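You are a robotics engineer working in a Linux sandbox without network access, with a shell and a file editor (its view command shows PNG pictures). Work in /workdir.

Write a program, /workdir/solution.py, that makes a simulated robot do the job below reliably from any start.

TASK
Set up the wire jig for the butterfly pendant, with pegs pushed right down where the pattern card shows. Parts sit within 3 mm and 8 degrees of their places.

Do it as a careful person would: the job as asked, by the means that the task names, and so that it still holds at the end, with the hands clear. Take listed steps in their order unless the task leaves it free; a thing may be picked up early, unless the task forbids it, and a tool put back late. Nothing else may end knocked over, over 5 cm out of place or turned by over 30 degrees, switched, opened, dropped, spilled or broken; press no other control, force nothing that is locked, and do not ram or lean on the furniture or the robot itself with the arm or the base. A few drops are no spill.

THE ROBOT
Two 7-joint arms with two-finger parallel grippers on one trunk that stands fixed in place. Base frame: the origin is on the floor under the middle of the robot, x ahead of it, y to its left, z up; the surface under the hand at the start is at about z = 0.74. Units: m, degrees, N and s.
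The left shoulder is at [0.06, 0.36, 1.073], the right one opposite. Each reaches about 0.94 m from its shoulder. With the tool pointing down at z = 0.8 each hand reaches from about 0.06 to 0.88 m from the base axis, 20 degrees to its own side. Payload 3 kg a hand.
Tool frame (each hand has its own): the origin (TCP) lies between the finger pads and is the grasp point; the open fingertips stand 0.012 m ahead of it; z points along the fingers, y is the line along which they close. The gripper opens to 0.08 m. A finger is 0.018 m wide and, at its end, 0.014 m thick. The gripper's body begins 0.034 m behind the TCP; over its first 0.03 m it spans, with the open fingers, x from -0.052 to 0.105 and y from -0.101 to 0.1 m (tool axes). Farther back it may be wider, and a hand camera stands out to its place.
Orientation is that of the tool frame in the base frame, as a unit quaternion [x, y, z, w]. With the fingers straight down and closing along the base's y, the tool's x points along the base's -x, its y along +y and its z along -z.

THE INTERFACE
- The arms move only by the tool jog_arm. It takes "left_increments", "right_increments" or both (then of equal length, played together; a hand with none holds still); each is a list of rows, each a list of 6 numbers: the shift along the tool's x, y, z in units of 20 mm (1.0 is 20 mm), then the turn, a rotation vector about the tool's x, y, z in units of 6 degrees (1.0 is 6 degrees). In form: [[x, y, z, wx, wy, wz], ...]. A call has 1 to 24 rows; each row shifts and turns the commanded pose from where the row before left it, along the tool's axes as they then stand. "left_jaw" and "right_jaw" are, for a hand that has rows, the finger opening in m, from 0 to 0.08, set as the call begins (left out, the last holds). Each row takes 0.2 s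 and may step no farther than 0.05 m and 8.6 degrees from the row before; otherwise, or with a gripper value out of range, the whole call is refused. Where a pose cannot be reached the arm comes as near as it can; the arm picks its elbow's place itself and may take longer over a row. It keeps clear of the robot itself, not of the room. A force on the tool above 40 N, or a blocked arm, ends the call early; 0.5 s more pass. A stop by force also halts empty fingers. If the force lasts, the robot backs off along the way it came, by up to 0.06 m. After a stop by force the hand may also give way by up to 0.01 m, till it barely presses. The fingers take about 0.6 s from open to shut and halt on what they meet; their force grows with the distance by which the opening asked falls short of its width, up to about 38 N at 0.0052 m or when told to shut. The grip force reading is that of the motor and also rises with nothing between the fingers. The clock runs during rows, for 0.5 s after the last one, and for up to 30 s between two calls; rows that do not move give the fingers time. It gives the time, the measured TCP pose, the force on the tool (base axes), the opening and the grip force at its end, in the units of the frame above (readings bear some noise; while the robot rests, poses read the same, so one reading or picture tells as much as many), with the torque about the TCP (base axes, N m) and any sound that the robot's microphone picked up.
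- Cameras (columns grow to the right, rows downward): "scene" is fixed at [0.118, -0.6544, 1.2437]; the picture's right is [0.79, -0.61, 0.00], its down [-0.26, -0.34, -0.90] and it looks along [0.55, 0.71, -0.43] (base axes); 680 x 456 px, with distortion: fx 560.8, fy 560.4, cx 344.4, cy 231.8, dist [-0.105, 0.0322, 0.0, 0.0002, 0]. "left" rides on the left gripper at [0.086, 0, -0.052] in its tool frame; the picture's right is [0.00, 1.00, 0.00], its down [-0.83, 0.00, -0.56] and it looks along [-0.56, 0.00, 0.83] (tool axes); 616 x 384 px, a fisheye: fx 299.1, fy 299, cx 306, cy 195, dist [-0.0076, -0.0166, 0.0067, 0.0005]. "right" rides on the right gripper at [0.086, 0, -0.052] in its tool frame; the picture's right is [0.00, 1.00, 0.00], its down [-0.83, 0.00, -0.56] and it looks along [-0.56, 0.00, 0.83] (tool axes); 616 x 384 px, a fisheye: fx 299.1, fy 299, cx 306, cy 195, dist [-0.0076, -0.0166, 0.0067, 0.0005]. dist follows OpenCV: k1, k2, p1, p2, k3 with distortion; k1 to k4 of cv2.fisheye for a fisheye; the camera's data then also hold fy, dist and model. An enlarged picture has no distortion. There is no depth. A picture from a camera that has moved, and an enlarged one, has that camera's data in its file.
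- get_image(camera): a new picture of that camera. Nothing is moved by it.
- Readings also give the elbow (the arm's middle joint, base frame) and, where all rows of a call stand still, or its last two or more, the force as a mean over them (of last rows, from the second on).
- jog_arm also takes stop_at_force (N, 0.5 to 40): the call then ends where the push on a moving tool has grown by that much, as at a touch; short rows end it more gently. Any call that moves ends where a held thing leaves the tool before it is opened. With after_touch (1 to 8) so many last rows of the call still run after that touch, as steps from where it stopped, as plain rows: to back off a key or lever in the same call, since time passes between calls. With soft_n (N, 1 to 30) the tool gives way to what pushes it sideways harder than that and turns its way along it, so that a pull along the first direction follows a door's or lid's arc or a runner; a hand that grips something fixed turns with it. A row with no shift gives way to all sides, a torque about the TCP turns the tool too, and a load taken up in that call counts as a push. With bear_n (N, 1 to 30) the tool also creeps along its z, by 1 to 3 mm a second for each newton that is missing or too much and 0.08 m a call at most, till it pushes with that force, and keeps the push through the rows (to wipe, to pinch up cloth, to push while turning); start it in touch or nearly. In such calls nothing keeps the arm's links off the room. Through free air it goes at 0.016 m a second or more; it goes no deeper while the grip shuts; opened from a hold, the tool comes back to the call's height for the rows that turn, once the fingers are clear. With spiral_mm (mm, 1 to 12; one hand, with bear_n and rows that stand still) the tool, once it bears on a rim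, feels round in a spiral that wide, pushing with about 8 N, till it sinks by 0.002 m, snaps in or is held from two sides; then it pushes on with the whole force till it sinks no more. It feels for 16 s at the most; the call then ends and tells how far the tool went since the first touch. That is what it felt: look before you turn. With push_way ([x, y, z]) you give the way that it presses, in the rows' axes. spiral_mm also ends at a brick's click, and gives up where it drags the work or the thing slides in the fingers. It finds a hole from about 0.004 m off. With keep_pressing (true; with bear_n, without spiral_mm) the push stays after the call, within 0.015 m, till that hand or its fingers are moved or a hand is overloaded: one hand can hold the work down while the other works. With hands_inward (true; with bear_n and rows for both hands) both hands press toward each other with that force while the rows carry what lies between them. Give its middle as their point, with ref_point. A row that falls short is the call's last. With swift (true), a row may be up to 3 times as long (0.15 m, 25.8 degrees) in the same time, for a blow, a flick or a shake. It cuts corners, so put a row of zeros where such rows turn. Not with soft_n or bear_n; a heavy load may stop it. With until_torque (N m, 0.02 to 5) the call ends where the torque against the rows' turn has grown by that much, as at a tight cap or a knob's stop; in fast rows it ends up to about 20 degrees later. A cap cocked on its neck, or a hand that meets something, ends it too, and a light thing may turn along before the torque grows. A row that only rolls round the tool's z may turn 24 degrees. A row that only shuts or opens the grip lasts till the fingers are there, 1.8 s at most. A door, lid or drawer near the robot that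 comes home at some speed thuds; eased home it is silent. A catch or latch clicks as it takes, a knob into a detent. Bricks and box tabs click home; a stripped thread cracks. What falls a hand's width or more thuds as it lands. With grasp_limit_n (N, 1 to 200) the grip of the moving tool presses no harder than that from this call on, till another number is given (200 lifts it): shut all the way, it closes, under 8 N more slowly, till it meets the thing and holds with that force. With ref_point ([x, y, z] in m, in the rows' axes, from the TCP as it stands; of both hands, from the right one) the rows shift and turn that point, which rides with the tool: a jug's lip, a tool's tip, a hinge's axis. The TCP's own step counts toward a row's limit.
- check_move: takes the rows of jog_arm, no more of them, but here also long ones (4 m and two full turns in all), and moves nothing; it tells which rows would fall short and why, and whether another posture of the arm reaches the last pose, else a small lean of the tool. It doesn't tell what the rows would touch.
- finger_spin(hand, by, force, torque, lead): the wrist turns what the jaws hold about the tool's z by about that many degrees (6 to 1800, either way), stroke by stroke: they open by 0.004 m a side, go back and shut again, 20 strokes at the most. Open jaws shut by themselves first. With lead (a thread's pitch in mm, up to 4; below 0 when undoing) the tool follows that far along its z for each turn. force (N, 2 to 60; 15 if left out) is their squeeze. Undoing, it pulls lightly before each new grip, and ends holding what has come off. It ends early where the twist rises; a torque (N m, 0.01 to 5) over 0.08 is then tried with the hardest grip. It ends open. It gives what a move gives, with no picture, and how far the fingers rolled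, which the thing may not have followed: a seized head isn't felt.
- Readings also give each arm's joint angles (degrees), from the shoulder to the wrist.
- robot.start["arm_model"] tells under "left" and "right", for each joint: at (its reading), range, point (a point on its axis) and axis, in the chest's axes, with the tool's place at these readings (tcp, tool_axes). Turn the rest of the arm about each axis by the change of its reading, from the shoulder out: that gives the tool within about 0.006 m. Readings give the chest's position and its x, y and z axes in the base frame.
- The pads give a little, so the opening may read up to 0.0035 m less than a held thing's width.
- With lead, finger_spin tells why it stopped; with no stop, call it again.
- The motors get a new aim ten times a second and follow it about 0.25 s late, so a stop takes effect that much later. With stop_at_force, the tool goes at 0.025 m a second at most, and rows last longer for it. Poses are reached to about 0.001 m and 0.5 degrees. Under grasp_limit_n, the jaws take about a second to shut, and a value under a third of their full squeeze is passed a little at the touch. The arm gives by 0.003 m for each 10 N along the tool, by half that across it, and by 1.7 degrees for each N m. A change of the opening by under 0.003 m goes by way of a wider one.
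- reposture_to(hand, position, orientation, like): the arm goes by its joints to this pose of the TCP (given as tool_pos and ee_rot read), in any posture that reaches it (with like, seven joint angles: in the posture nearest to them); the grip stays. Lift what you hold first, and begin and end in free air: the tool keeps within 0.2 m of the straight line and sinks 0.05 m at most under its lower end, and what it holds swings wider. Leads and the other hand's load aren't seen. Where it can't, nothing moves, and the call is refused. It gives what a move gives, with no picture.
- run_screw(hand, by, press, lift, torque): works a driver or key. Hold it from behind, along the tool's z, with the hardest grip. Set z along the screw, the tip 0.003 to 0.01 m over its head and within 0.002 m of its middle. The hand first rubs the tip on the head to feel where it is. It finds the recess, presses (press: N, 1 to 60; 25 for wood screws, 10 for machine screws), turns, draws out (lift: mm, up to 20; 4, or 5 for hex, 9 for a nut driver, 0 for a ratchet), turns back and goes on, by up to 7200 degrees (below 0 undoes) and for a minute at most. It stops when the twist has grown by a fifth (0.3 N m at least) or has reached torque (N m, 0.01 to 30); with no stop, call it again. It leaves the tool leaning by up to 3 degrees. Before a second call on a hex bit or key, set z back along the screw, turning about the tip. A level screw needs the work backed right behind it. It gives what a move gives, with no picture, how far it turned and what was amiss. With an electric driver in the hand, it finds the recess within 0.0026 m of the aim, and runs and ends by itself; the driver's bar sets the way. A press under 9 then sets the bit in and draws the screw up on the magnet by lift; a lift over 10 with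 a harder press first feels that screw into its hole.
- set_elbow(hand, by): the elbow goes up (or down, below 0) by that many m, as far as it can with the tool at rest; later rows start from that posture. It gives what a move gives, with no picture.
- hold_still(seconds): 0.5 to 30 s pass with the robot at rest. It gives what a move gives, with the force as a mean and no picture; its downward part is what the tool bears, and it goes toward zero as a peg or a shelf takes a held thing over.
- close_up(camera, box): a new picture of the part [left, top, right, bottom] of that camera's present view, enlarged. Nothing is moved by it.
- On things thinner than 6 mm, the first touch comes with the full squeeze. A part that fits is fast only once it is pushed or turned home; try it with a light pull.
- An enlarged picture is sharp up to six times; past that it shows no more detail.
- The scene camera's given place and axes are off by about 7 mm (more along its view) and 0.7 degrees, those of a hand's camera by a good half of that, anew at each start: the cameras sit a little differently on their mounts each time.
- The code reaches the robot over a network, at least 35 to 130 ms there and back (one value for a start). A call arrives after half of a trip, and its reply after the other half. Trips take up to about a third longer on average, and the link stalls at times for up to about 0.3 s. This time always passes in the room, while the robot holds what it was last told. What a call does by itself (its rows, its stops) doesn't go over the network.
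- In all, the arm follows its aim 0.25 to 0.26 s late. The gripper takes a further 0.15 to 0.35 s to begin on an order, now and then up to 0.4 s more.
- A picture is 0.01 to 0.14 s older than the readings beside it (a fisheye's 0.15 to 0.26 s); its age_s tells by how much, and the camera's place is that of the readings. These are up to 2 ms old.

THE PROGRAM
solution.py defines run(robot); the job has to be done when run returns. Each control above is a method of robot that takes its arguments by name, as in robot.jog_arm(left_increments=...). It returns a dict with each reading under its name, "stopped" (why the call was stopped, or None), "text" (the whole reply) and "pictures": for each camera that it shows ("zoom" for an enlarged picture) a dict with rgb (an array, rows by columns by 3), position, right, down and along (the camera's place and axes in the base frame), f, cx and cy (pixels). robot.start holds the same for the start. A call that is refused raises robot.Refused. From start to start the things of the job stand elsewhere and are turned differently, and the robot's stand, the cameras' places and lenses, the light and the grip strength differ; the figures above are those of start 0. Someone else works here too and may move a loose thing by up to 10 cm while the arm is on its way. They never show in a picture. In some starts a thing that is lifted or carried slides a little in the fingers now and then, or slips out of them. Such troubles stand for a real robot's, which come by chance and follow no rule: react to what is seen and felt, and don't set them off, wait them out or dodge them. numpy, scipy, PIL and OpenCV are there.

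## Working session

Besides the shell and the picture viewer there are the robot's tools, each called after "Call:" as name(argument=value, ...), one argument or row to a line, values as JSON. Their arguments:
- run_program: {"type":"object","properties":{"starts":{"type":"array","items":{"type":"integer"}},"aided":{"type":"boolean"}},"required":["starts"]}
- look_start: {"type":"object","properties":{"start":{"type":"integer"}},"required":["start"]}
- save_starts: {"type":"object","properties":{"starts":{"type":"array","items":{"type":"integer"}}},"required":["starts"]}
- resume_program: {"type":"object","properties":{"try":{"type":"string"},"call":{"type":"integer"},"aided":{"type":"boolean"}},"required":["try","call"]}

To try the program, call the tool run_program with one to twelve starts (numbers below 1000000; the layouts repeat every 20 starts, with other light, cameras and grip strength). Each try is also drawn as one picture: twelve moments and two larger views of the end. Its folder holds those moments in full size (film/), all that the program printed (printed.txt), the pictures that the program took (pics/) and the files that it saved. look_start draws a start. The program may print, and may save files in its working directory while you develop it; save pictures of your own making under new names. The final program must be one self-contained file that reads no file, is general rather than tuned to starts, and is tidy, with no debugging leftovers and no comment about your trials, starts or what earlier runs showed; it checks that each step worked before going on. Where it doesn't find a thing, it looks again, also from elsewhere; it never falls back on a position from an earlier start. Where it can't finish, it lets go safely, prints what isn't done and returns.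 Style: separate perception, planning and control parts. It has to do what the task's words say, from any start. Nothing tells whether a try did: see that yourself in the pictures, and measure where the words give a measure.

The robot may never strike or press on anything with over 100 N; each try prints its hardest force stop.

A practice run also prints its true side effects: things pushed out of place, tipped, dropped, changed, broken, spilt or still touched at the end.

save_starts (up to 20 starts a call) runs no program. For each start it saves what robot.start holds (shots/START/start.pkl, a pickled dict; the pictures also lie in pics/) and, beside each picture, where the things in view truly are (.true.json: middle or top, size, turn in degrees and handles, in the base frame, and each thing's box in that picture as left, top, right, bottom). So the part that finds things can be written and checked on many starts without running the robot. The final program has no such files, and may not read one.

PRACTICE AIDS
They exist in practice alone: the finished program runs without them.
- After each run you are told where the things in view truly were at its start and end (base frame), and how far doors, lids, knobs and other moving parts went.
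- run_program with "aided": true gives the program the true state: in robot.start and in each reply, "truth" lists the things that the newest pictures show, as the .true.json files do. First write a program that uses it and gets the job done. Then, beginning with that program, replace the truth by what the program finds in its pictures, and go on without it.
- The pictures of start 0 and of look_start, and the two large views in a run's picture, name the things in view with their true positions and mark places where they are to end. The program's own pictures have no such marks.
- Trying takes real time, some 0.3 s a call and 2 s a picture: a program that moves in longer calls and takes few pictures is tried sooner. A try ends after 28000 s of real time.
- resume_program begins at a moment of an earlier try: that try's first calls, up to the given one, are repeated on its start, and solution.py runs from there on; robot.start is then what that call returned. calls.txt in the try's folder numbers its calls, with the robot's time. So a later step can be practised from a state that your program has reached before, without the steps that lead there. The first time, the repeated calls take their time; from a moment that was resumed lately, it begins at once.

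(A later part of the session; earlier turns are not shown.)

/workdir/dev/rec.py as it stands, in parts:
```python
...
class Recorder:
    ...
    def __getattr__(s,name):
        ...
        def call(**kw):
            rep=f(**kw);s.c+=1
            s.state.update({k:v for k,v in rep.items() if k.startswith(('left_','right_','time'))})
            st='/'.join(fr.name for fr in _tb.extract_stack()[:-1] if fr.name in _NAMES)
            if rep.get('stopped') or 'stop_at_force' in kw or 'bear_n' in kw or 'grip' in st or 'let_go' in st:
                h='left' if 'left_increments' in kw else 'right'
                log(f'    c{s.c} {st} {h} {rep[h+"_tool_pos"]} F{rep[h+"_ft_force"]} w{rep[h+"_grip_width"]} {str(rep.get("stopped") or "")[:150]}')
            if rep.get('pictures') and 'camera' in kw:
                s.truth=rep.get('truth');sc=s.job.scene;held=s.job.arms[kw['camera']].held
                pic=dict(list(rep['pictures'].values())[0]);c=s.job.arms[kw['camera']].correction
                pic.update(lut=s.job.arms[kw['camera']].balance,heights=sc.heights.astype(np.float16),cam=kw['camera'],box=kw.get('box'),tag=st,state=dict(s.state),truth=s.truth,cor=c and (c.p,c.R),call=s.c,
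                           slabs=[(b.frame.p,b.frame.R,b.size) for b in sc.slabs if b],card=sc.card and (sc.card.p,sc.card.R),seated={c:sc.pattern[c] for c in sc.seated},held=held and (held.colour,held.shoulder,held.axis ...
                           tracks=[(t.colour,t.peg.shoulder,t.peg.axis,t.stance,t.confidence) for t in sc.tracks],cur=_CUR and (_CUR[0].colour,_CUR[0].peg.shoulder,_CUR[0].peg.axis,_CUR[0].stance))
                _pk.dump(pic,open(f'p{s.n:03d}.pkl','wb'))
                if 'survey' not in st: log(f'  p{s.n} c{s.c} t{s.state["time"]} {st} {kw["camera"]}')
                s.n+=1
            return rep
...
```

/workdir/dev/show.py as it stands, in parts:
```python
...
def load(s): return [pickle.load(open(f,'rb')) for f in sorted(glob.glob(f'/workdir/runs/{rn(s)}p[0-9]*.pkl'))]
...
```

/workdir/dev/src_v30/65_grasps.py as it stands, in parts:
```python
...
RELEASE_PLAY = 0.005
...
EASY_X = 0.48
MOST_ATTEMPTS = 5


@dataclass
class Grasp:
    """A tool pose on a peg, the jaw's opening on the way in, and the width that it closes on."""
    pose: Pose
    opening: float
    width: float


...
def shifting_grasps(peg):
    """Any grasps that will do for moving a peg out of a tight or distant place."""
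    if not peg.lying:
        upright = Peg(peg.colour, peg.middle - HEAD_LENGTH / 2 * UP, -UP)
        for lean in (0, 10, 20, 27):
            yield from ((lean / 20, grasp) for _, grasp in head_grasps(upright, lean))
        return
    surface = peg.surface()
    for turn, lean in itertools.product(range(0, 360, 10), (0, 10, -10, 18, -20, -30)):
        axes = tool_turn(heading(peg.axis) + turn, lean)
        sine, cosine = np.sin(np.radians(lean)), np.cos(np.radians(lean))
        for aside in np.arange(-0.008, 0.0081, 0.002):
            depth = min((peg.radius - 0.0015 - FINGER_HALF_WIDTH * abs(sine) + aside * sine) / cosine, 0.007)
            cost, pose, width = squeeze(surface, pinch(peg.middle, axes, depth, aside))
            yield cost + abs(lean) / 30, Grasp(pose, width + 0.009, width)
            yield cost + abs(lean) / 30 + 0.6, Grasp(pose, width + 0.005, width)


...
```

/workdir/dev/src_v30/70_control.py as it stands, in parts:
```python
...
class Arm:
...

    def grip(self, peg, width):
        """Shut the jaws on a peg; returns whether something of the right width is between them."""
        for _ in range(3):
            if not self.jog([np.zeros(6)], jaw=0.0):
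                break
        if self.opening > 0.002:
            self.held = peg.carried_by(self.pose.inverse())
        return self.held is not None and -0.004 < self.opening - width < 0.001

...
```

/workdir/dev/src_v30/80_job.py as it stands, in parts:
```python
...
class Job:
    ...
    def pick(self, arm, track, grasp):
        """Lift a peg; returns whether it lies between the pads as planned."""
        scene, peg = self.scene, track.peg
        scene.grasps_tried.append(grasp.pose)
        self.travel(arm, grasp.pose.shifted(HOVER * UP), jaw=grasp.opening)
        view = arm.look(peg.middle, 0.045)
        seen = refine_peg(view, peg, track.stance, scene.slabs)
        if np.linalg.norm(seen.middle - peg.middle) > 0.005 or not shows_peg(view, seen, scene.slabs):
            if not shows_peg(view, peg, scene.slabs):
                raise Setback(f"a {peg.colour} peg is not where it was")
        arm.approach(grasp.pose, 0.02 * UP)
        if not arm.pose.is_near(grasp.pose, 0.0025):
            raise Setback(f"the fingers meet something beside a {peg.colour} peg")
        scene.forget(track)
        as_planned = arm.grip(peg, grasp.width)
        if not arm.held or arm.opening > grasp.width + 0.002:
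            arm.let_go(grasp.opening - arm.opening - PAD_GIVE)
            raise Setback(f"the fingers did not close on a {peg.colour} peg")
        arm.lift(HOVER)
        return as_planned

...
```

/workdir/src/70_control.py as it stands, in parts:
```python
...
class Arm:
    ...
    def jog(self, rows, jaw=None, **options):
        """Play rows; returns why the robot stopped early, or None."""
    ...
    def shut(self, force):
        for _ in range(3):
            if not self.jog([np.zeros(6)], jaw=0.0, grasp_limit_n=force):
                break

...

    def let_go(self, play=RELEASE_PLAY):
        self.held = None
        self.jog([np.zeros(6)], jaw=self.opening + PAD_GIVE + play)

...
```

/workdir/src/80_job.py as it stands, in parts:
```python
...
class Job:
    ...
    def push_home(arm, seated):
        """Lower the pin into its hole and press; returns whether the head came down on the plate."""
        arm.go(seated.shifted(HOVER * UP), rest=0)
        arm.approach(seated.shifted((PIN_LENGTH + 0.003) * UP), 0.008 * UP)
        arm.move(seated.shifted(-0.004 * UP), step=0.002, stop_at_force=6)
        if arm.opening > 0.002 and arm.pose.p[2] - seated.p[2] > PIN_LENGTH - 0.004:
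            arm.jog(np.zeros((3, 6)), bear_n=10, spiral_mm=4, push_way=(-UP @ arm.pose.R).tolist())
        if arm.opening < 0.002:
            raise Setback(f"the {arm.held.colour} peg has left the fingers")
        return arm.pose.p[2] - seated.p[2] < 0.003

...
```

```bash
cd /workdir/dev && python - <<'E'
import glob,pickle,numpy as np
for run in ('022_start1076','035_start1076','035_start4136','035_start4051','035_start4072'):
    out=[]
    for f in sorted(glob.glob(f'/workdir/runs/{run}/p[0-9]*.pkl')):
        p=pickle.load(open(f,'rb'))
        if p['held'] and p['f']>800: out.append((p['held'][0][:3],p['cam'][0],p['state'][p['cam']+'_grasp_force'],round(p['state'][p['cam']+'_grip_width']*1e3,1)))
    print(run,out)
E
cd ..; grep -h SETBACK runs/022_start1076/log.txt | cut -c1-90; echo; grep -h -A9 "PLAN.*>None" runs/035*/log.txt | grep "PLAN.*None\|pick/grip\|put_down " | sed 's/\[[^]]*\]//g' | cut -c1-110; echo; for r in 014 021 022 026; do grep -h "PLAN.*>None" runs/$r*/log.txt; done | grep -o " w0\.[0-9]\{3\}" | sort | uniq -c; grep -h "pick/grip\|hand_over/grip" runs/035_start4051/log.txt | awk '{print $1,$NF}' | paste -s | fold -w 200
```

```text
022_start1076 [('gol', 'l', 34.3, 23.0), ('blu', 'l', 34.1, 17.8), ('red', 'r', 34.0, 14.6), ('red', 'l', 34.1, 14.2), ('red', 'r', 34.2, 14.7), ('blu', 'r', 34.1, 18.2), ('bla', 'l', 34.1, 11.6), ('gol', 'l', 33.8, 22.6), ('bla', 'l', 34.1, 11.7), ('bla', 'r', 34.4, 11.6), ('bla', 'l', 33.9, 11.5)]
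035_start1076 [('gol', 'l', 32.0, 23.2), ('blu', 'l', 33.9, 18.1), ('red', 'l', 34.2, 14.7), ('red', 'r', 34.3, 14.5), ('blu', 'r', 34.4, 17.7), ('blu', 'r', 34.6, 17.7), ('bla', 'l', 32.8, 11.6), ('bla', 'l', 30.8, 11.5), ('gol', 'l', 32.2, 22.6), ('bla', 'r', 32.8, 11.5), ('red', 'l', 34.0, 14.6), ('bla', 'l', 32.2, 11.4)]
035_start4136 [('gol', 'l', 33.1, 22.9), ('blu', 'l', 30.3, 18.0), ('red', 'r', 35.1, 14.7), ('red', 'l', 34.9, 14.8), ('red', 'r', 35.4, 14.6), ('blu', 'r', 34.8, 17.8), ('bla', 'l', 32.4, 11.7), ('gol', 'r', 33.0, 23.2), ('bla', 'l', 33.1, 11.6), ('bla', 'r', 31.6, 11.4), ('bla', 'l', 33.6, 11.3)]
035_start4051 [('gol', 'l', 31.7, 22.9), ('red', 'l', 34.4, 14.6), ('gol', 'r', 31.7, 22.8), ('red', 'l', 34.2, 14.9), ('blu', 'r', 31.0, 18.0), ('red', 'r', 34.0, 14.5), ('bla', 'r', 33.6, 11.8), ('bla', 'l', 30.8, 11.3), ('bla', 'r', 31.2, 11.4), ('blu', 'r', 30.8, 17.8), ('blu', 'r', 30.0, 17.8), ('bla', 'r', 32.9, 11.7)]
035_start4072 [('gol', 'l', 22.5, 23.1), ('red', 'l', 23.0, 15.1), ('gol', 'r', 21.6, 23.2), ('red', 'l', 22.6, 14.7), ('bla', 'r', 21.7, 12.0), ('blu', 'r', 20.7, 18.4), ('bla', 'r', 21.5, 11.7), ('blu', 'r', 21.1, 17.9), ('bla', 'r', 21.7, 11.5), ('bla', 'l', 22.1, 11.7), ('red', 'l', 22.3, 14.7)]
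SETBACK a black peg is not where it was

  PLAN black   left>None None lean0.0 yaw-18 at  w0.0215 d
    c183 handle/pick/grip left  F w0.0201 
    c187 handle/put_down left  F w0.0201 stopped in row 8 (left hand): the force on the tool changed by as muc
  PLAN black   right>None None lean0.0 yaw13 at  w0.0300 d
    c200 handle/pick/grip right  F w0.0294 
    c202 handle/put_down right  F w0.0172 stopped in row 12 (right hand): the held thing left the tool; the co
  PLAN black   right>None None lean0.0 yaw90 at  w0.0310 d
    c381 handle/pick/grip right  F w0.03 
    c387 handle/put_down right  F w0.03 stopped in row 8 (right hand): the force on the tool changed by as muc
  PLAN black   left>None None lean0.0 yaw3 at  w0.0300 d
  PLAN black   left>None None lean0.0 yaw-177 at  w0.0300 d
    c508 handle/pick/grip left  F w0.0296 
    c514 handle/put_down left  F w0.0295 stopped in row 7 (left hand): the force on the tool changed by as muc
  PLAN black   left>None None lean0.0 yaw39 at  w0.0310 d
    c210 handle/pick/grip left  F w0.0302 
    c212 handle/put_down left  F w0.0134 stopped in row 7 (left hand): the held thing left the tool; the comma
  PLAN black   left>None None lean0.0 yaw40 at  w0.0130 d
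    c286 handle/pick/grip left  F w0.0119 
    c292 handle/put_down left  F w0.012 stopped in row 8 (left hand): the force on the tool changed by as much
  PLAN black   left>None None lean0.0 yaw15 at  w0.0130 d
    c340 handle/pick/grip left  F w0.0118 
    c345 handle/put_down left  F w0.0118 
  PLAN black   left>None None lean0.0 yaw0 at  w0.0300 d
    c342 handle/pick/grip left  F w0.0296 
    c347 handle/put_down left  F w0.0296 
  PLAN red   right>None None lean0.0 yaw44 at  w0.0241 d
    c396 handle/pick/grip right  F w0.0231 
  PLAN black   left>None None lean0.0 yaw-18 at  w0.0215 d
    c180 handle/pick/grip left  F w0.0208 
  PLAN black   right>None None lean0.0 yaw12 at  w0.0300 d
    c237 handle/pick/grip right  F w0.0294 
  PLAN black   right>None None lean0.0 yaw88 at  w0.0310 d
    c337 handle/pick/grip right  F w0.0298 
  PLAN black   left>None None lean0.0 yaw3 at  w0.0300 d
  PLAN black   left>None None lean0.0 yaw-180 at  w0.0300 d
    c464 handle/pick/grip left  F w0.0298 

     13  w0.013
      1  w0.016
      3  w0.021
     10  w0.022
      3  w0.024
     19  w0.030
     17  w0.031
      2  w0.032
c51 w0.0184	c52 w0.0181	c84 w0.0237	c85 w0.0229	c107 w0.0153	c108 w0.0146	c127 w0.0238	c128 w0.0228	c147 w0.0153	c148 w0.0149	c169 w0.0186	c170 w0.018	c189 w0.
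0149	c190 w0.0145	c210 w0.0302	c252 w0.0252	c286 w0.0119	c306 w0.0042	c307 w0.0042	c314 w0.012	c315 w0.0112	c340 w0.0118	c360 w0.004	c361 w0.0035	c368 w0.0123	
c369 w0.0113	c392 w0.0039	c393 w0.0037	c400 w0.0124	c401 w0.0113	c424 w0.0045	c425 w0.0039	c431 w0.0184	c432 w0.0178	c458 w0.0044	c459 w0.0044	c495 one	c496 w0.
0042	c497 w0.0037	c503 w0.0119	c504 w0.0117
```

```bash
cd /workdir && cat > solution.py <<'E'
def run(robot):
    def j(tag,n=1,**k):
        s=robot.jog_arm(right_increments=[[0]*6]*n,**k);print(tag,s['time'],s['right_grip_width'],s['right_grasp_force'],s['stopped'])
    for rep in range(3):
        j('gentle',right_jaw=0.0,grasp_limit_n=6)
        j('firm',right_jaw=0.0,grasp_limit_n=200)
        for k in range(3): j('  wait',3)
        j('  wait long',20)
        j('  again',right_jaw=0.0)
        j('open',right_jaw=0.025)
    j('plain',right_jaw=0.0)
    j('  wait',5)
E
```

```text
(no output)
```

Call:
resume_program(
  try="030_start4051",
  call=166,
  aided=true,
)

```text
start 4051: the program ran to its end; ended at 324 s after 26 calls; force stops 0; side effects: jig red is still touched; picture: runs/036_start4051/film.png
truly, at the start (base frame, m): wire jig plate middle [0.555, 0.08, 0.748], turned -172.0 degrees; blue jig peg middle [0.651, 0.474, 0.755], turned -113.0 degrees; gold jig peg middle [0.556, 0.307, 0.755], turned -174.0 degrees; red jig peg middle [0.66, 0.292, 0.761], turned 91.0 degrees; black jig peg middle [0.786, 0.369, 0.746], turned 58.0 degrees; black jig peg middle [0.753, 0.106, 0.746], turned -76.0 degrees; black jig peg middle [0.507, -0.179, 0.746], turned -150.0 degrees; red jig peg middle [0.635, -0.068, 0.755], turned -168.0 degrees; blue jig peg middle [0.67, -0.19, 0.761], turned 90.0 degrees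; red jig peg middle [0.67, -0.238, 0.761], turned 90.0 degrees; black jig peg middle [0.773, -0.148, 0.746], turned 85.0 degrees; gold jig peg middle [0.746, -0.287, 0.755], turned 129.0 degrees; green jig peg middle [0.613, 0.243, 0.761], turned 91.0 degrees; green jig peg middle [0.661, 0.244, 0.761], turned 91.0 degrees; pale peg block middle [0.66, 0.292, 0.749], turned -89.0 degrees; green jig peg middle [0.622, -0.142, 0.761], turned 90.0 degrees
truly, at the end (base frame, m): wire jig plate middle [0.555, 0.08, 0.748], turned -172.0 degrees; blue jig peg middle [0.586, 0.121, 0.759], turned -158.0 degrees; gold jig peg middle [0.614, 0.051, 0.759], turned 157.0 degrees; red jig peg middle [0.557, 0.062, 0.759], turned 61.0 degrees; black jig peg middle [0.786, 0.369, 0.746], turned 58.0 degrees; black jig peg middle [0.753, 0.106, 0.746], turned -76.0 degrees; black jig peg middle [0.507, -0.179, 0.746], turned -150.0 degrees; red jig peg middle [0.548, 0.133, 0.759], turned -169.0 degrees; blue jig peg middle [0.515, 0.111, 0.759], turned 125.0 degrees; red jig peg middle [0.67, -0.238, 0.761], turned 90.0 degrees; black jig peg middle [0.773, -0.148, 0.746], turned 85.0 degrees; gold jig peg middle [0.506, 0.037, 0.759], turned -156.0 degrees; dark peg block middle [0.67, -0.19, 0.749], turned -90.0 degrees; green jig peg middle [0.622, -0.142, 0.761], turned 90.0 degrees; purple beaded t-shirt middle [0.884, -0.301, 0.774], its own corners (two of the hem, then the upper outer ends) [[0.805, -0.309, 0.741], [0.876, -0.297, 0.741], [0.933, -0.398, 0.741], [0.83, -0.225, 0.741]], the middle of its top edge [0.971, -0.324, 0.748], 20% lying open; pale peg block middle [0.66, 0.292, 0.749], turned -89.0 degrees
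gentle 280.9 0.0153 6.9 None
firm 282.2 0.0146 34.0 None
  wait 283.5 0.0146 34.1 None
  wait 284.7 0.0146 34.2 None
  wait 285.9 0.0146 34.3 None
  wait long 290.6 0.0146 33.8 None
  again 291.4 0.0146 34.1 None
open 293.2 0.0244 0.3 None
gentle 295.4 0.0151 8.4 None
firm 296.8 0.0145 33.5 None
  wait 298.0 0.0145 33.9 None
  wait 299.3 0.0145 34.5 None
  wait 300.5 0.0145 33.9 None
  wait long 305.1 0.0145 33.7 None
  again 306.1 0.0145 33.5 None
open 307.3 0.0243 0.1 None
gentle 309.1 0.0151 6.6 None
firm 310.5 0.0145 34.2 None
  wait 311.7 0.0145 34.2 None
  wait 312.9 0.0145 34.1 None
  wait 314.2 0.0145 34.0 None
  wait long 318.8 0.0145 34.7 None
  again 319.7 0.0145 34.5 None
open 320.9 0.0247 0.0 None
plain 322.1 0.0148 34.1 None
  wait 323.8 0.0148 34.2 None
```

```bash
cd /workdir && for r in 022 035; do grep -h "pick/grip" runs/$r*/log.txt | awk '{print $NF}' | grep "w0.00" | sort | uniq -c | paste -s; done; grep -n "c42[0-9] \|c43[0-3] " runs/035_start4051/log.txt | cut -c1-110; sed -n '420,435p' runs/035_start4051/calls.txt | paste -s; cat > solution.py <<'E'
def run(robot):
    def j(tag,n=1,**k):
        s=robot.jog_arm(right_increments=[[0]*6]*n,**k);print(tag,s['time'],s['right_grip_width'],s['right_grasp_force'],'| left',s['left_grip_width'],s['left_grasp_force'],s['stopped'])
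    for rep in range(2):
        j('gentle',right_jaw=0.0,grasp_limit_n=6)
        j('firm',1+5*rep,right_jaw=0.0,grasp_limit_n=200)
        j('  wait',3)
        j('  wait long',20)
        j('  again',right_jaw=0.0)
        j('open',right_jaw=0.03)
    j('plain',right_jaw=0.0)
    j('  wait',5)
E
```

```text
      1 w0.0032	      1 w0.0033	      5 w0.0034	     10 w0.0035	      8 w0.0036	      9 w0.0037	      9 w0.0038	      4 w0.0039	      2 w0.0042	      1 w0.0043
      1 w0.0032	      3 w0.0034	      2 w0.0035	      3 w0.0036	      3 w0.0037	      2 w0.0038	      2 w0.0039	      1 w0.004	      3 w0.0041	      5 w0.0042	      7 w0.0043	      5 w0.0044	      4 w0.0045	      5 w0.0046
281:  p110 c421 t834.7 handle/pick left
283:    c422 handle/pick/approach left [0.6455, 0.2728, 0.7944] F[0.7, -0.4, -0.1] w0.0105 
284:    c423 handle/pick/approach left [0.6454, 0.2729, 0.7741] F[0.7, -0.1, -0.1] w0.0105 
285:    c424 handle/pick/grip left [0.6453, 0.2728, 0.7742] F[-0.4, -0.5, -0.1] w0.0045 
286:    c425 handle/pick/grip left [0.6453, 0.2728, 0.7742] F[-0.2, -0.1, -0.1] w0.0039 
287:    c429 handle/hand_over/approach right [0.5501, -0.0216, 0.895] F[0.2, -0.4, 1.3] w0.0345 
288:    c430 handle/hand_over/approach right [0.5503, -0.0136, 0.8831] F[-0.2, 0.7, 0.2] w0.0345 
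289:    c431 handle/hand_over/grip right [0.5501, -0.0137, 0.883] F[-0.9, -0.4, 0.5] w0.0184 
290:    c432 handle/hand_over/grip right [0.55, -0.0137, 0.883] F[-0.4, -0.2, 0.4] w0.0178 
291:    c433 handle/hand_over/let_go left [0.5499, 0.0114, 0.8645] F[-0.8, 0.3, -0.7] w0.0197 
420 834.7 s jog_arm	421 834.8 s close_up	422 836.8 s jog_arm	423 838.6 s jog_arm	424 840.6 s jog_arm	425 842.0 s jog_arm	426 844.0 s jog_arm	427 847.9 s jog_arm	428 852.3 s jog_arm	429 853.8 s jog_arm	430 855.2 s jog_arm	431 857.6 s jog_arm	432 859.0 s jog_arm	433 860.2 s jog_arm	434 861.4 s jog_arm	435 866.3 s jog_arm
```

Call:
resume_program(
  try="035_start4051",
  call=430,
  aided=true,
)

```text
start 4051: the program ran to its end; ended at 883 s after 14 calls; force stops 0; side effects: jig blue is still touched; picture: runs/037_start4051/film.png
truly, at the start (base frame, m): wire jig plate middle [0.555, 0.08, 0.748], turned -172.0 degrees; blue jig peg middle [0.651, 0.474, 0.755], turned -113.0 degrees; gold jig peg middle [0.556, 0.307, 0.755], turned -174.0 degrees; red jig peg middle [0.66, 0.292, 0.761], turned 91.0 degrees; black jig peg middle [0.786, 0.369, 0.746], turned 58.0 degrees; black jig peg middle [0.753, 0.106, 0.746], turned -76.0 degrees; black jig peg middle [0.507, -0.179, 0.746], turned -150.0 degrees; red jig peg middle [0.635, -0.068, 0.755], turned -168.0 degrees; blue jig peg middle [0.67, -0.19, 0.761], turned 90.0 degrees; red jig peg middle [0.67, -0.238, 0.761], turned 90.0 degrees; black jig peg middle [0.773, -0.148, 0.746], turned 85.0 degrees; gold jig peg middle [0.746, -0.287, 0.755], turned 129.0 degrees; green jig peg middle [0.613, 0.243, 0.761], turned 91.0 degrees; green jig peg middle [0.661, 0.244, 0.761], turned 91.0 degrees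; pale peg block middle [0.66, 0.292, 0.749], turned -89.0 degrees; green jig peg middle [0.622, -0.142, 0.761], turned 90.0 degrees
truly, at the end (base frame, m): wire jig plate middle [0.555, 0.08, 0.748], turned -172.0 degrees; blue jig peg middle [0.55, -0.003, 0.872], turned 130.0 degrees; gold jig peg middle [0.613, 0.051, 0.759], turned 156.0 degrees; red jig peg middle [0.552, 0.098, 0.759], turned 31.0 degrees; black jig peg middle [0.58, 0.029, 0.759], turned -54.0 degrees; black jig peg middle [0.509, 0.236, 0.746], turned -106.0 degrees; black jig peg middle [0.544, 0.024, 0.759], turned -66.0 degrees; red jig peg middle [0.547, 0.134, 0.759], turned -168.0 degrees; blue jig peg middle [0.515, 0.111, 0.759], turned 90.0 degrees; red jig peg middle [0.557, 0.062, 0.759], turned 135.0 degrees; black jig peg middle [0.591, 0.085, 0.759], turned -93.0 degrees; gold jig peg middle [0.506, 0.037, 0.759], turned -156.0 degrees; green jig peg middle [0.622, -0.142, 0.761], turned 90.0 degrees; dark peg block middle [0.67, -0.19, 0.749], turned -90.0 degrees; green jig peg middle [0.613, 0.243, 0.761], turned 92.0 degrees; green jig peg middle [0.661, 0.244, 0.761], turned 91.0 degrees
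gentle 857.6 0.0186 5.6 | left 0.0036 34.2 None
firm 859.0 0.0178 30.5 | left 0.0036 34.0 None
  wait 860.2 0.0178 30.7 | left 0.0036 34.6 None
  wait long 864.8 0.0178 30.5 | left 0.0036 33.9 None
  again 865.7 0.0178 30.5 | left 0.0036 34.1 None
open 867.1 0.0297 0.2 | left 0.0036 33.8 None
gentle 870.0 0.0186 7.5 | left 0.0036 34.4 None
firm 871.9 0.0178 34.2 | left 0.0036 33.3 None
  wait 873.1 0.0178 33.8 | left 0.0036 33.9 None
  wait long 877.7 0.0178 33.7 | left 0.0036 34.1 None
  again 878.6 0.0178 34.2 | left 0.0036 33.8 None
open 879.8 0.0298 0.1 | left 0.0036 34.0 None
plain 881.1 0.0178 33.8 | left 0.0036 33.6 None
  wait 882.7 0.0178 33.6 | left 0.0036 34.4 None
```

```bash
cd /workdir && cat > solution.py <<'E'
def run(robot):
    def j(n=1,**k):
        s=robot.jog_arm(right_increments=[[0]*6]*n,**k);return s['right_grip_width'],s['right_grasp_force']
    for n in (1,8,1,8,1,8,1,8,1,8,1,8):
        print(n,j(right_jaw=0.0,grasp_limit_n=6),j(n,right_jaw=0.0,grasp_limit_n=200),j(3),j(1,right_jaw=0.0,grasp_limit_n=200))
        j(right_jaw=0.0345)
E
```

```text
(no output)
```

Call:
resume_program(
  try="035_start4051",
  call=430,
  aided=true,
)

```text
start 4051: the program ran to its end; ended at 950 s after 60 calls; force stops 0; side effects: jig blue is still touched; picture: runs/038_start4051/film.png
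truly, at the start (base frame, m): wire jig plate middle [0.555, 0.08, 0.748], turned -172.0 degrees; blue jig peg middle [0.651, 0.474, 0.755], turned -113.0 degrees; gold jig peg middle [0.556, 0.307, 0.755], turned -174.0 degrees; red jig peg middle [0.66, 0.292, 0.761], turned 91.0 degrees; black jig peg middle [0.786, 0.369, 0.746], turned 58.0 degrees; black jig peg middle [0.753, 0.106, 0.746], turned -76.0 degrees; black jig peg middle [0.507, -0.179, 0.746], turned -150.0 degrees; red jig peg middle [0.635, -0.068, 0.755], turned -168.0 degrees; blue jig peg middle [0.67, -0.19, 0.761], turned 90.0 degrees; red jig peg middle [0.67, -0.238, 0.761], turned 90.0 degrees; black jig peg middle [0.773, -0.148, 0.746], turned 85.0 degrees; gold jig peg middle [0.746, -0.287, 0.755], turned 129.0 degrees; green jig peg middle [0.613, 0.243, 0.761], turned 91.0 degrees; green jig peg middle [0.661, 0.244, 0.761], turned 91.0 degrees; pale peg block middle [0.66, 0.292, 0.749], turned -89.0 degrees; green jig peg middle [0.622, -0.142, 0.761], turned 90.0 degrees
truly, at the end (base frame, m): wire jig plate middle [0.555, 0.08, 0.748], turned -172.0 degrees; blue jig peg middle [0.55, -0.003, 0.871], turned 130.0 degrees; gold jig peg middle [0.613, 0.051, 0.759], turned 156.0 degrees; red jig peg middle [0.552, 0.098, 0.759], turned 31.0 degrees; black jig peg middle [0.58, 0.029, 0.759], turned -54.0 degrees; black jig peg middle [0.509, 0.236, 0.746], turned -106.0 degrees; black jig peg middle [0.544, 0.024, 0.759], turned -66.0 degrees; red jig peg middle [0.547, 0.134, 0.759], turned -168.0 degrees; blue jig peg middle [0.515, 0.111, 0.759], turned 90.0 degrees; red jig peg middle [0.557, 0.062, 0.759], turned 135.0 degrees; black jig peg middle [0.591, 0.085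, 0.759], turned -93.0 degrees; gold jig peg middle [0.506, 0.037, 0.759], turned -156.0 degrees; green jig peg middle [0.622, -0.142, 0.761], turned 90.0 degrees; dark peg block middle [0.67, -0.19, 0.749], turned -90.0 degrees; green jig peg middle [0.613, 0.243, 0.761], turned 92.0 degrees; green jig peg middle [0.661, 0.244, 0.761], turned 91.0 degrees
1 (0.0186, 5.6) (0.0178, 30.5) (0.0178, 30.7) (0.0178, 30.5)
8 (0.0188, 4.1) (0.018, 30.0) (0.018, 30.2) (0.018, 29.8)
1 (0.0182, 6.5) (0.0178, 34.4) (0.0178, 34.0) (0.0178, 34.1)
8 (0.0185, 6.6) (0.0178, 34.3) (0.0178, 34.1) (0.0178, 34.0)
1 (0.0184, 6.6) (0.0179, 34.0) (0.0179, 34.4) (0.0179, 33.8)
8 (0.0187, 7.7) (0.0179, 31.0) (0.0179, 31.2) (0.0179, 30.9)
1 (0.0184, 7.8) (0.0177, 30.7) (0.0177, 31.3) (0.0177, 31.2)
8 (0.0182, 8.7) (0.0178, 30.7) (0.0178, 30.5) (0.0178, 31.3)
1 (0.0182, 7.3) (0.0176, 31.2) (0.0176, 31.3) (0.0176, 30.8)
8 (0.0185, 4.2) (0.0177, 30.4) (0.0177, 29.5) (0.0177, 30.5)
1 (0.0183, 6.9) (0.018, 34.5) (0.018, 34.3) (0.018, 34.2)
8 (0.0186, 4.4) (0.0182, 30.0) (0.0182, 30.0) (0.0182, 30.2)
```

```bash
cd /workdir && cp dev/src_v30/* src/ && python - <<'E'
def sub(path,pairs):
    s=open(path).read()
    for a,b in pairs:
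        assert s.count(a)==1,a
        s=s.replace(a,b)
    open(path,'w').write(s)
sub('src/65_grasps.py',[
('''MOST_ATTEMPTS = 5
''','''MOST_ATTEMPTS = 5
GENTLE_GRIP, FULL_GRIP = 6, 200
'''),
('''    """A tool pose on a peg, the jaw's opening on the way in, and the width that it closes on."""
    pose: Pose
    opening: float
    width: float
''','''    """A tool pose on a peg, the jaw's opening on the way in, the width that it closes on, and its greatest force."""
    pose: Pose
    opening: float
    width: float
    force: float = FULL_GRIP
'''),
('''        for aside in np.arange(-0.008, 0.0081, 0.002):
''','''        # Held across its corners, a peg would snap round under the full force.
        force = GENTLE_GRIP if 15 < turn % 90 < 75 else FULL_GRIP
        for aside in np.arange(-0.008, 0.0081, 0.002):
'''),
("Grasp(pose, width + 0.009, width)","Grasp(pose, width + 0.009, width, force)"),
("Grasp(pose, width + 0.005, width)","Grasp(pose, width + 0.005, width, force)"),
])
sub('src/70_control.py',[
("def grip(self, peg, width):","def grip(self, peg, width, force=FULL_GRIP):"),
("if not self.jog([np.zeros(6)], jaw=0.0):","if not self.jog([np.zeros(6)], jaw=0.0, grasp_limit_n=force):"),
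('''    def let_go(self, play=RELEASE_PLAY):
''','''    def check_hold(self):
        """Give the jaws time to settle, and forget the peg if they have closed on nothing."""
        if self.held:
            self.jog(np.zeros((5, 6)))
        if self.opening < 0.002:
            self.held = None

    def let_go(self, play=RELEASE_PLAY):
'''),
])
sub('src/80_job.py',[
("as_planned = arm.grip(peg, grasp.width)","as_planned = arm.grip(peg, grasp.width, grasp.force)"),
('''            if arm.opening < 0.002:
                arm.held = None
        for arm in sorted''','''            arm.check_hold()
        for arm in sorted'''),
])
E
sed -i 's/w{rep\[h+"_grip_width"\]} /w{rep[h+"_grip_width"]} g{rep[h+"_grasp_force"]} /' dev/rec.py
dev/build.sh; awk 'length>120' src/*.py; diff <(cat src/[0-9]*.py) dev/solution_v30.py
```

```text
1262d1261
< GENTLE_GRIP, FULL_GRIP = 6, 200
1267c1266
<     """A tool pose on a peg, the jaw's opening on the way in, the width that it closes on, and its greatest force."""
---
>     """A tool pose on a peg, the jaw's opening on the way in, and the width that it closes on."""
1271d1269
<     force: float = FULL_GRIP
1347,1348d1344
<         # Held across its corners, a peg would snap round under the full force.
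<         force = GENTLE_GRIP if 15 < turn % 90 < 75 else FULL_GRIP
1352,1353c1348,1349
<             yield cost + abs(lean) / 30, Grasp(pose, width + 0.009, width, force)
<             yield cost + abs(lean) / 30 + 0.6, Grasp(pose, width + 0.005, width, force)
---
>             yield cost + abs(lean) / 30, Grasp(pose, width + 0.009, width)
>             yield cost + abs(lean) / 30 + 0.6, Grasp(pose, width + 0.005, width)
1593c1589
<     def grip(self, peg, width, force=FULL_GRIP):
---
>     def grip(self, peg, width):
1596c1592
<             if not self.jog([np.zeros(6)], jaw=0.0, grasp_limit_n=force):
---
>             if not self.jog([np.zeros(6)], jaw=0.0):
1602,1608d1597
<     def check_hold(self):
<         """Give the jaws time to settle, and forget the peg if they have closed on nothing."""
<         if self.held:
<             self.jog(np.zeros((5, 6)))
<         if self.opening < 0.002:
<             self.held = None
< 
1816c1805
<         as_planned = arm.grip(peg, grasp.width, grasp.force)
---
>         as_planned = arm.grip(peg, grasp.width)
1906c1895,1896
<             arm.check_hold()
---
>             if arm.opening < 0.002:
>                 arm.held = None
```

Call:
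run_program(
  starts=[4136,4072,4051,1076],
  aided=true,
)

```text
start 4136: the program ran to its end; ended at 1375 s after 679 calls; force stops 0; side effects: none; picture: runs/039_start4136/film.png
truly, at the start (base frame, m): wire jig plate middle [0.599, 0.095, 0.748], turned 36.0 degrees; blue jig peg middle [0.593, 0.276, 0.755], turned -40.0 degrees; gold jig peg middle [0.702, 0.475, 0.755], turned 16.0 degrees; red jig peg middle [0.708, 0.325, 0.761], turned 89.0 degrees; black jig peg middle [0.789, 0.364, 0.746], turned -179.0 degrees; black jig peg middle [0.785, 0.249, 0.746], turned 112.0 degrees; black jig peg middle [0.681, -0.222, 0.746], turned -69.0 degrees; red jig peg middle [0.72, -0.092, 0.761], turned 90.0 degrees; blue jig peg middle [0.72, -0.14, 0.761], turned 90.0 degrees; red jig peg middle [0.766, -0.269, 0.755], turned -93.0 degrees; black jig peg middle [0.782, -0.032, 0.746], turned 12.0 degrees; gold jig peg middle [0.823, -0.179, 0.752], turned 91.0 degrees; green jig peg middle [0.659, 0.278, 0.761], turned 89.0 degrees; green jig peg middle [0.707, 0.277, 0.761], turned 89.0 degrees; green jig peg middle [0.672, -0.092, 0.761], turned 90.0 degrees; dark peg block middle [0.72, -0.14, 0.749], turned -90.0 degrees
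truly, at the end (base frame, m): wire jig plate middle [0.599, 0.097, 0.748], turned 36.0 degrees; blue jig peg middle [0.65, 0.089, 0.759], turned -46.0 degrees; gold jig peg middle [0.622, 0.158, 0.759], turned -14.0 degrees; red jig peg middle [0.589, 0.112, 0.759], turned 3.0 degrees; black jig peg middle [0.629, 0.118, 0.759], turned 10.0 degrees; black jig peg middle [0.583, 0.151, 0.759], turned -100.0 degrees; black jig peg middle [0.553, 0.13, 0.759], turned -69.0 degrees; red jig peg middle [0.61, 0.082, 0.759], turned 51.0 degrees; blue jig peg middle [0.591, 0.047, 0.759], turned 29.0 degrees; red jig peg middle [0.631, 0.053, 0.759], turned -90.0 degrees; black jig peg middle [0.57, 0.076, 0.759], turned -40.0 degrees; gold jig peg middle [0.535, 0.094, 0.759], turned 133.0 degrees; green jig peg middle [0.659, 0.278, 0.761], turned 89.0 degrees; pale peg block middle [0.708, 0.325, 0.749], turned -91.0 degrees; green jig peg middle [0.707, 0.277, 0.761], turned 89.0 degrees; dark peg block middle [0.72, -0.14, 0.749], turned -90.0 degrees
gold peg set in B8
blue peg set in F7
red peg set in G5
red peg set in C5
red peg set in E5
blue peg set in F3
black peg set in A6
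gold peg set in B2
black peg set in A4
Taking stock again: a black peg is not where it was
black peg set in D3
Taking stock again: stopped in row 9 (left hand): the held thing left the tool; the commanded pose is now the measured one
red peg set in C5
black peg set in D7
Taking stock again: a peg has left its hole
Taking stock again: stopped in row 7 (left hand): the held thing left the tool; the commanded pose is now the measured one
blue peg set in F3
The jig is set up.

start 4072: the program ran to its end; ended at 532 s after 313 calls; force stops 0; side effects: none; picture: runs/039_start4072/film.png
truly, at the start (base frame, m): wire jig plate middle [0.558, 0.056, 0.748], turned -157.0 degrees; blue jig peg middle [0.658, 0.42, 0.755], turned -121.0 degrees; gold jig peg middle [0.737, 0.452, 0.755], turned -89.0 degrees; red jig peg middle [0.67, 0.29, 0.761], turned 90.0 degrees; black jig peg middle [0.775, 0.385, 0.746], turned -106.0 degrees; black jig peg middle [0.759, 0.116, 0.746], turned 0.0 degrees; black jig peg middle [0.622, -0.238, 0.761], turned 90.0 degrees; red jig peg middle [0.728, -0.007, 0.755], turned 99.0 degrees; blue jig peg middle [0.67, -0.19, 0.761], turned 90.0 degrees; red jig peg middle [0.67, -0.238, 0.761], turned 90.0 degrees; black jig peg middle [0.718, -0.142, 0.761], turned 90.0 degrees; gold jig peg middle [0.794, -0.187, 0.755], turned 90.0 degrees; green jig peg middle [0.622, -0.142, 0.761], turned 90.0 degrees; dark peg block middle [0.67, -0.19, 0.749], turned -90.0 degrees; green jig peg middle [0.622, 0.242, 0.761], turned 90.0 degrees; green jig peg middle [0.67, 0.242, 0.761], turned 90.0 degrees
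truly, at the end (base frame, m): wire jig plate middle [0.558, 0.056, 0.748], turned -157.0 degrees; blue jig peg middle [0.577, 0.103, 0.759], turned -151.0 degrees; gold jig peg middle [0.622, 0.044, 0.759], turned -133.0 degrees; red jig peg middle [0.565, 0.04, 0.759], turned 60.0 degrees; black jig peg middle [0.525, 0.042, 0.759], turned -7.0 degrees; black jig peg middle [0.591, 0.07, 0.759], turned -135.0 degrees; black jig peg middle [0.596, 0.014, 0.759], turned 90.0 degrees; red jig peg middle [0.536, 0.106, 0.759], turned 99.0 degrees; blue jig peg middle [0.511, 0.075, 0.759], turned 122.0 degrees; red jig peg middle [0.55, 0.073, 0.759], turned 165.0 degrees; black jig peg middle [0.562, -0.001, 0.759], turned 106.0 degrees; gold jig peg middle [0.522, 0.002, 0.759], turned 135.0 degrees; pale peg block middle [0.67, 0.29, 0.749], turned -90.0 degrees; green jig peg middle [0.622, 0.242, 0.761], turned 90.0 degrees; green jig peg middle [0.67, 0.242, 0.761], turned 90.0 degrees; dark peg block middle [0.67, -0.191, 0.749], turned -90.0 degrees
gold peg set in B2
blue peg set in F3
red peg set in G5
gold peg set in B8
red peg set in C5
black peg set in A6
blue peg set in F7
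red peg set in E5
black peg set in A4
black peg set in D7
black peg set in D3
The jig is set up.

start 4051: the program ran to its end; ended at 660 s after 352 calls; force stops 0; side effects: none; picture: runs/039_start4051/film.png
truly, at the start (base frame, m): wire jig plate middle [0.555, 0.08, 0.748], turned -172.0 degrees; blue jig peg middle [0.651, 0.474, 0.755], turned -113.0 degrees; gold jig peg middle [0.556, 0.307, 0.755], turned -174.0 degrees; red jig peg middle [0.66, 0.292, 0.761], turned 91.0 degrees; black jig peg middle [0.786, 0.369, 0.746], turned 58.0 degrees; black jig peg middle [0.753, 0.106, 0.746], turned -76.0 degrees; black jig peg middle [0.507, -0.179, 0.746], turned -150.0 degrees; red jig peg middle [0.635, -0.068, 0.755], turned -168.0 degrees; blue jig peg middle [0.67, -0.19, 0.761], turned 90.0 degrees; red jig peg middle [0.67, -0.238, 0.761], turned 90.0 degrees; black jig peg middle [0.773, -0.148, 0.746], turned 85.0 degrees; gold jig peg middle [0.746, -0.287, 0.755], turned 129.0 degrees; green jig peg middle [0.613, 0.243, 0.761], turned 91.0 degrees; green jig peg middle [0.661, 0.244, 0.761], turned 91.0 degrees; pale peg block middle [0.66, 0.292, 0.749], turned -89.0 degrees; green jig peg middle [0.622, -0.142, 0.761], turned 90.0 degrees
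truly, at the end (base frame, m): wire jig plate middle [0.555, 0.08, 0.748], turned -172.0 degrees; blue jig peg middle [0.586, 0.12, 0.759], turned -156.0 degrees; gold jig peg middle [0.614, 0.052, 0.759], turned 157.0 degrees; red jig peg middle [0.557, 0.063, 0.759], turned 61.0 degrees; black jig peg middle [0.58, 0.029, 0.759], turned -137.0 degrees; black jig peg middle [0.544, 0.024, 0.759], turned -56.0 degrees; black jig peg middle [0.519, 0.076, 0.759], turned -28.0 degrees; red jig peg middle [0.547, 0.134, 0.759], turned -170.0 degrees; blue jig peg middle [0.514, 0.111, 0.759], turned 120.0 degrees; red jig peg middle [0.552, 0.098, 0.759], turned 150.0 degrees; black jig peg middle [0.591, 0.085, 0.759], turned -96.0 degrees; gold jig peg middle [0.506, 0.038, 0.759], turned -155.0 degrees; pale peg block middle [0.66, 0.292, 0.749], turned -89.0 degrees; green jig peg middle [0.613, 0.243, 0.761], turned 91.0 degrees; green jig peg middle [0.661, 0.244, 0.761], turned 91.0 degrees; dark peg block middle [0.67, -0.19, 0.749], turned -90.0 degrees
blue peg set in F3
gold peg set in B2
red peg set in G5
gold peg set in B8
red peg set in C5
blue peg set in F7
red peg set in E5
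Taking stock again: stopped in row 14 (left hand): the held thing left the tool; the commanded pose is now the measured one
black peg set in A4
black peg set in A6
black peg set in D3
black peg set in D7
The jig is set up.

start 1076: the program ran to its end; ended at 999 s after 523 calls; force stops 0; side effects: none; picture: runs/039_start1076/film.png
truly, at the start (base frame, m): wire jig plate middle [0.599, 0.095, 0.748], turned 36.0 degrees; blue jig peg middle [0.593, 0.276, 0.755], turned -40.0 degrees; gold jig peg middle [0.702, 0.475, 0.755], turned 16.0 degrees; red jig peg middle [0.708, 0.325, 0.761], turned 89.0 degrees; black jig peg middle [0.789, 0.364, 0.746], turned -179.0 degrees; black jig peg middle [0.785, 0.249, 0.746], turned 112.0 degrees; black jig peg middle [0.681, -0.222, 0.746], turned -69.0 degrees; red jig peg middle [0.72, -0.092, 0.761], turned 90.0 degrees; blue jig peg middle [0.72, -0.14, 0.761], turned 90.0 degrees; red jig peg middle [0.766, -0.269, 0.755], turned -93.0 degrees; black jig peg middle [0.782, -0.032, 0.746], turned 12.0 degrees; gold jig peg middle [0.823, -0.179, 0.752], turned 91.0 degrees; green jig peg middle [0.659, 0.278, 0.761], turned 89.0 degrees; dark peg block middle [0.72, -0.14, 0.749], turned -90.0 degrees; green jig peg middle [0.707, 0.277, 0.761], turned 89.0 degrees; green jig peg middle [0.672, -0.092, 0.761], turned 90.0 degrees
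truly, at the end (base frame, m): wire jig plate middle [0.596, 0.099, 0.748], turned 36.0 degrees; blue jig peg middle [0.646, 0.09, 0.759], turned -56.0 degrees; gold jig peg middle [0.619, 0.159, 0.759], turned -15.0 degrees; red jig peg middle [0.585, 0.114, 0.759], turned 59.0 degrees; black jig peg middle [0.625, 0.12, 0.759], turned -104.0 degrees; black jig peg middle [0.567, 0.078, 0.759], turned 13.0 degrees; black jig peg middle [0.55, 0.132, 0.759], turned 130.0 degrees; red jig peg middle [0.627, 0.055, 0.759], turned 91.0 degrees; blue jig peg middle [0.588, 0.049, 0.759], turned 122.0 degrees; red jig peg middle [0.607, 0.084, 0.759], turned 46.0 degrees; black jig peg middle [0.579, 0.153, 0.759], turned -92.0 degrees; gold jig peg middle [0.531, 0.097, 0.759], turned 160.0 degrees; green jig peg middle [0.659, 0.278, 0.761], turned 89.0 degrees; pale peg block middle [0.708, 0.325, 0.749], turned -91.0 degrees; green jig peg middle [0.707, 0.277, 0.761], turned 89.0 degrees; dark peg block middle [0.72, -0.14, 0.749], turned -90.0 degrees
gold peg set in B8
blue peg set in F7
Taking stock again: stopped in row 15 (right hand): the held thing left the tool; the commanded pose is now the measured one
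Taking stock again: the plate is not where it was
red peg set in C5
red peg set in G5
blue peg set in F3
black peg set in D3
red peg set in E5
black peg set in A6
gold peg set in B2
Taking stock again: a black peg is not where it was
black peg set in A4
Taking stock again: a black peg is not where it was
black peg set in D7
The jig is set up.
```

```bash
cd /workdir && ls src dev && wc -l src/*.py && cat dev/build.sh
```

```text
dev:
base0.py
base1.py
build.sh
c3195.pkl
cal.pkl
cal.py
cast.pkl
cover0.pkl
cover1.pkl
cover4.txt
ed.py
geo.py
ho.py
lib.py
listpics.py
m.py
m1.png
mont.py
rec.py
replay.py
scenes_a.png
scenes_b.png
short.py
show.py
solution_v23.py
solution_v27.py
solution_v30.py
src_v23
src_v27
src_v30
survey.py
survey.txt
t_3195.py
t_cal.py
t_cal2.py
t_card.py
t_card0.py
t_cast.py
t_col.py
t_cover.py
t_cover2.py
t_cover3.py
t_cover4.py
t_cover5.py
t_dbg.py
t_held.py
t_held2.py
t_held3.py
t_moves.py
t_pick.py
t_plan.py
t_prof.py
t_reach.py
t_replan.py
t_scene.py
t_seat.py
t_seat2.py
t_seat3.py
t_show.py
t_stance.py
t_tight.py
t_top.py
t_wb.py
t_x.py
v1.png
v2.png
worlds.pkl
x_drag.py
x_force.py

src:
10_head.py
20_camera.py
30_plate.py
35_card.py
40_pegs.py
45_scene.py
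60_plan.py
65_grasps.py
70_control.py
80_job.py
   96 src/10_head.py
  187 src/20_camera.py
  206 src/30_plate.py
   50 src/35_card.py
  294 src/40_pegs.py
  188 src/45_scene.py
  230 src/60_plan.py
  250 src/65_grasps.py
  128 src/70_control.py
  335 src/80_job.py
 1964 total
#!/bin/bash
cd /workdir; cat src/[0-9]*.py > solution.py
[ "$1" = final ] || cat dev/rec.py $@ >> solution.py
python -m pyflakes solution.py 2>/dev/null; python -c "import ast;ast.parse(open('/workdir/solution.py').read())"
```

```bash
cd /workdir && ls runs | tail -20 && cat runs/039_start4136/printed.txt | head -80
```

```text
030_start4157
030_start4164
030_start4185
030_start4215
030_start4239
031_start4136
032_start4136
033_start4136
034_start4051
035_start1076
035_start4051
035_start4072
035_start4136
036_start4051
037_start4051
038_start4051
039_start1076
039_start4051
039_start4072
039_start4136
gold peg set in B8
blue peg set in F7
red peg set in G5
red peg set in C5
red peg set in E5
blue peg set in F3
black peg set in A6
gold peg set in B2
black peg set in A4
Taking stock again: a black peg is not where it was
black peg set in D3
Taking stock again: stopped in row 9 (left hand): the held thing left the tool; the commanded pose is now the measured one
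red peg set in C5
black peg set in D7
Taking stock again: a peg has left its hole
Taking stock again: stopped in row 7 (left hand): the held thing left the tool; the commanded pose is now the measured one
blue peg set in F3
The jig is set up.
```

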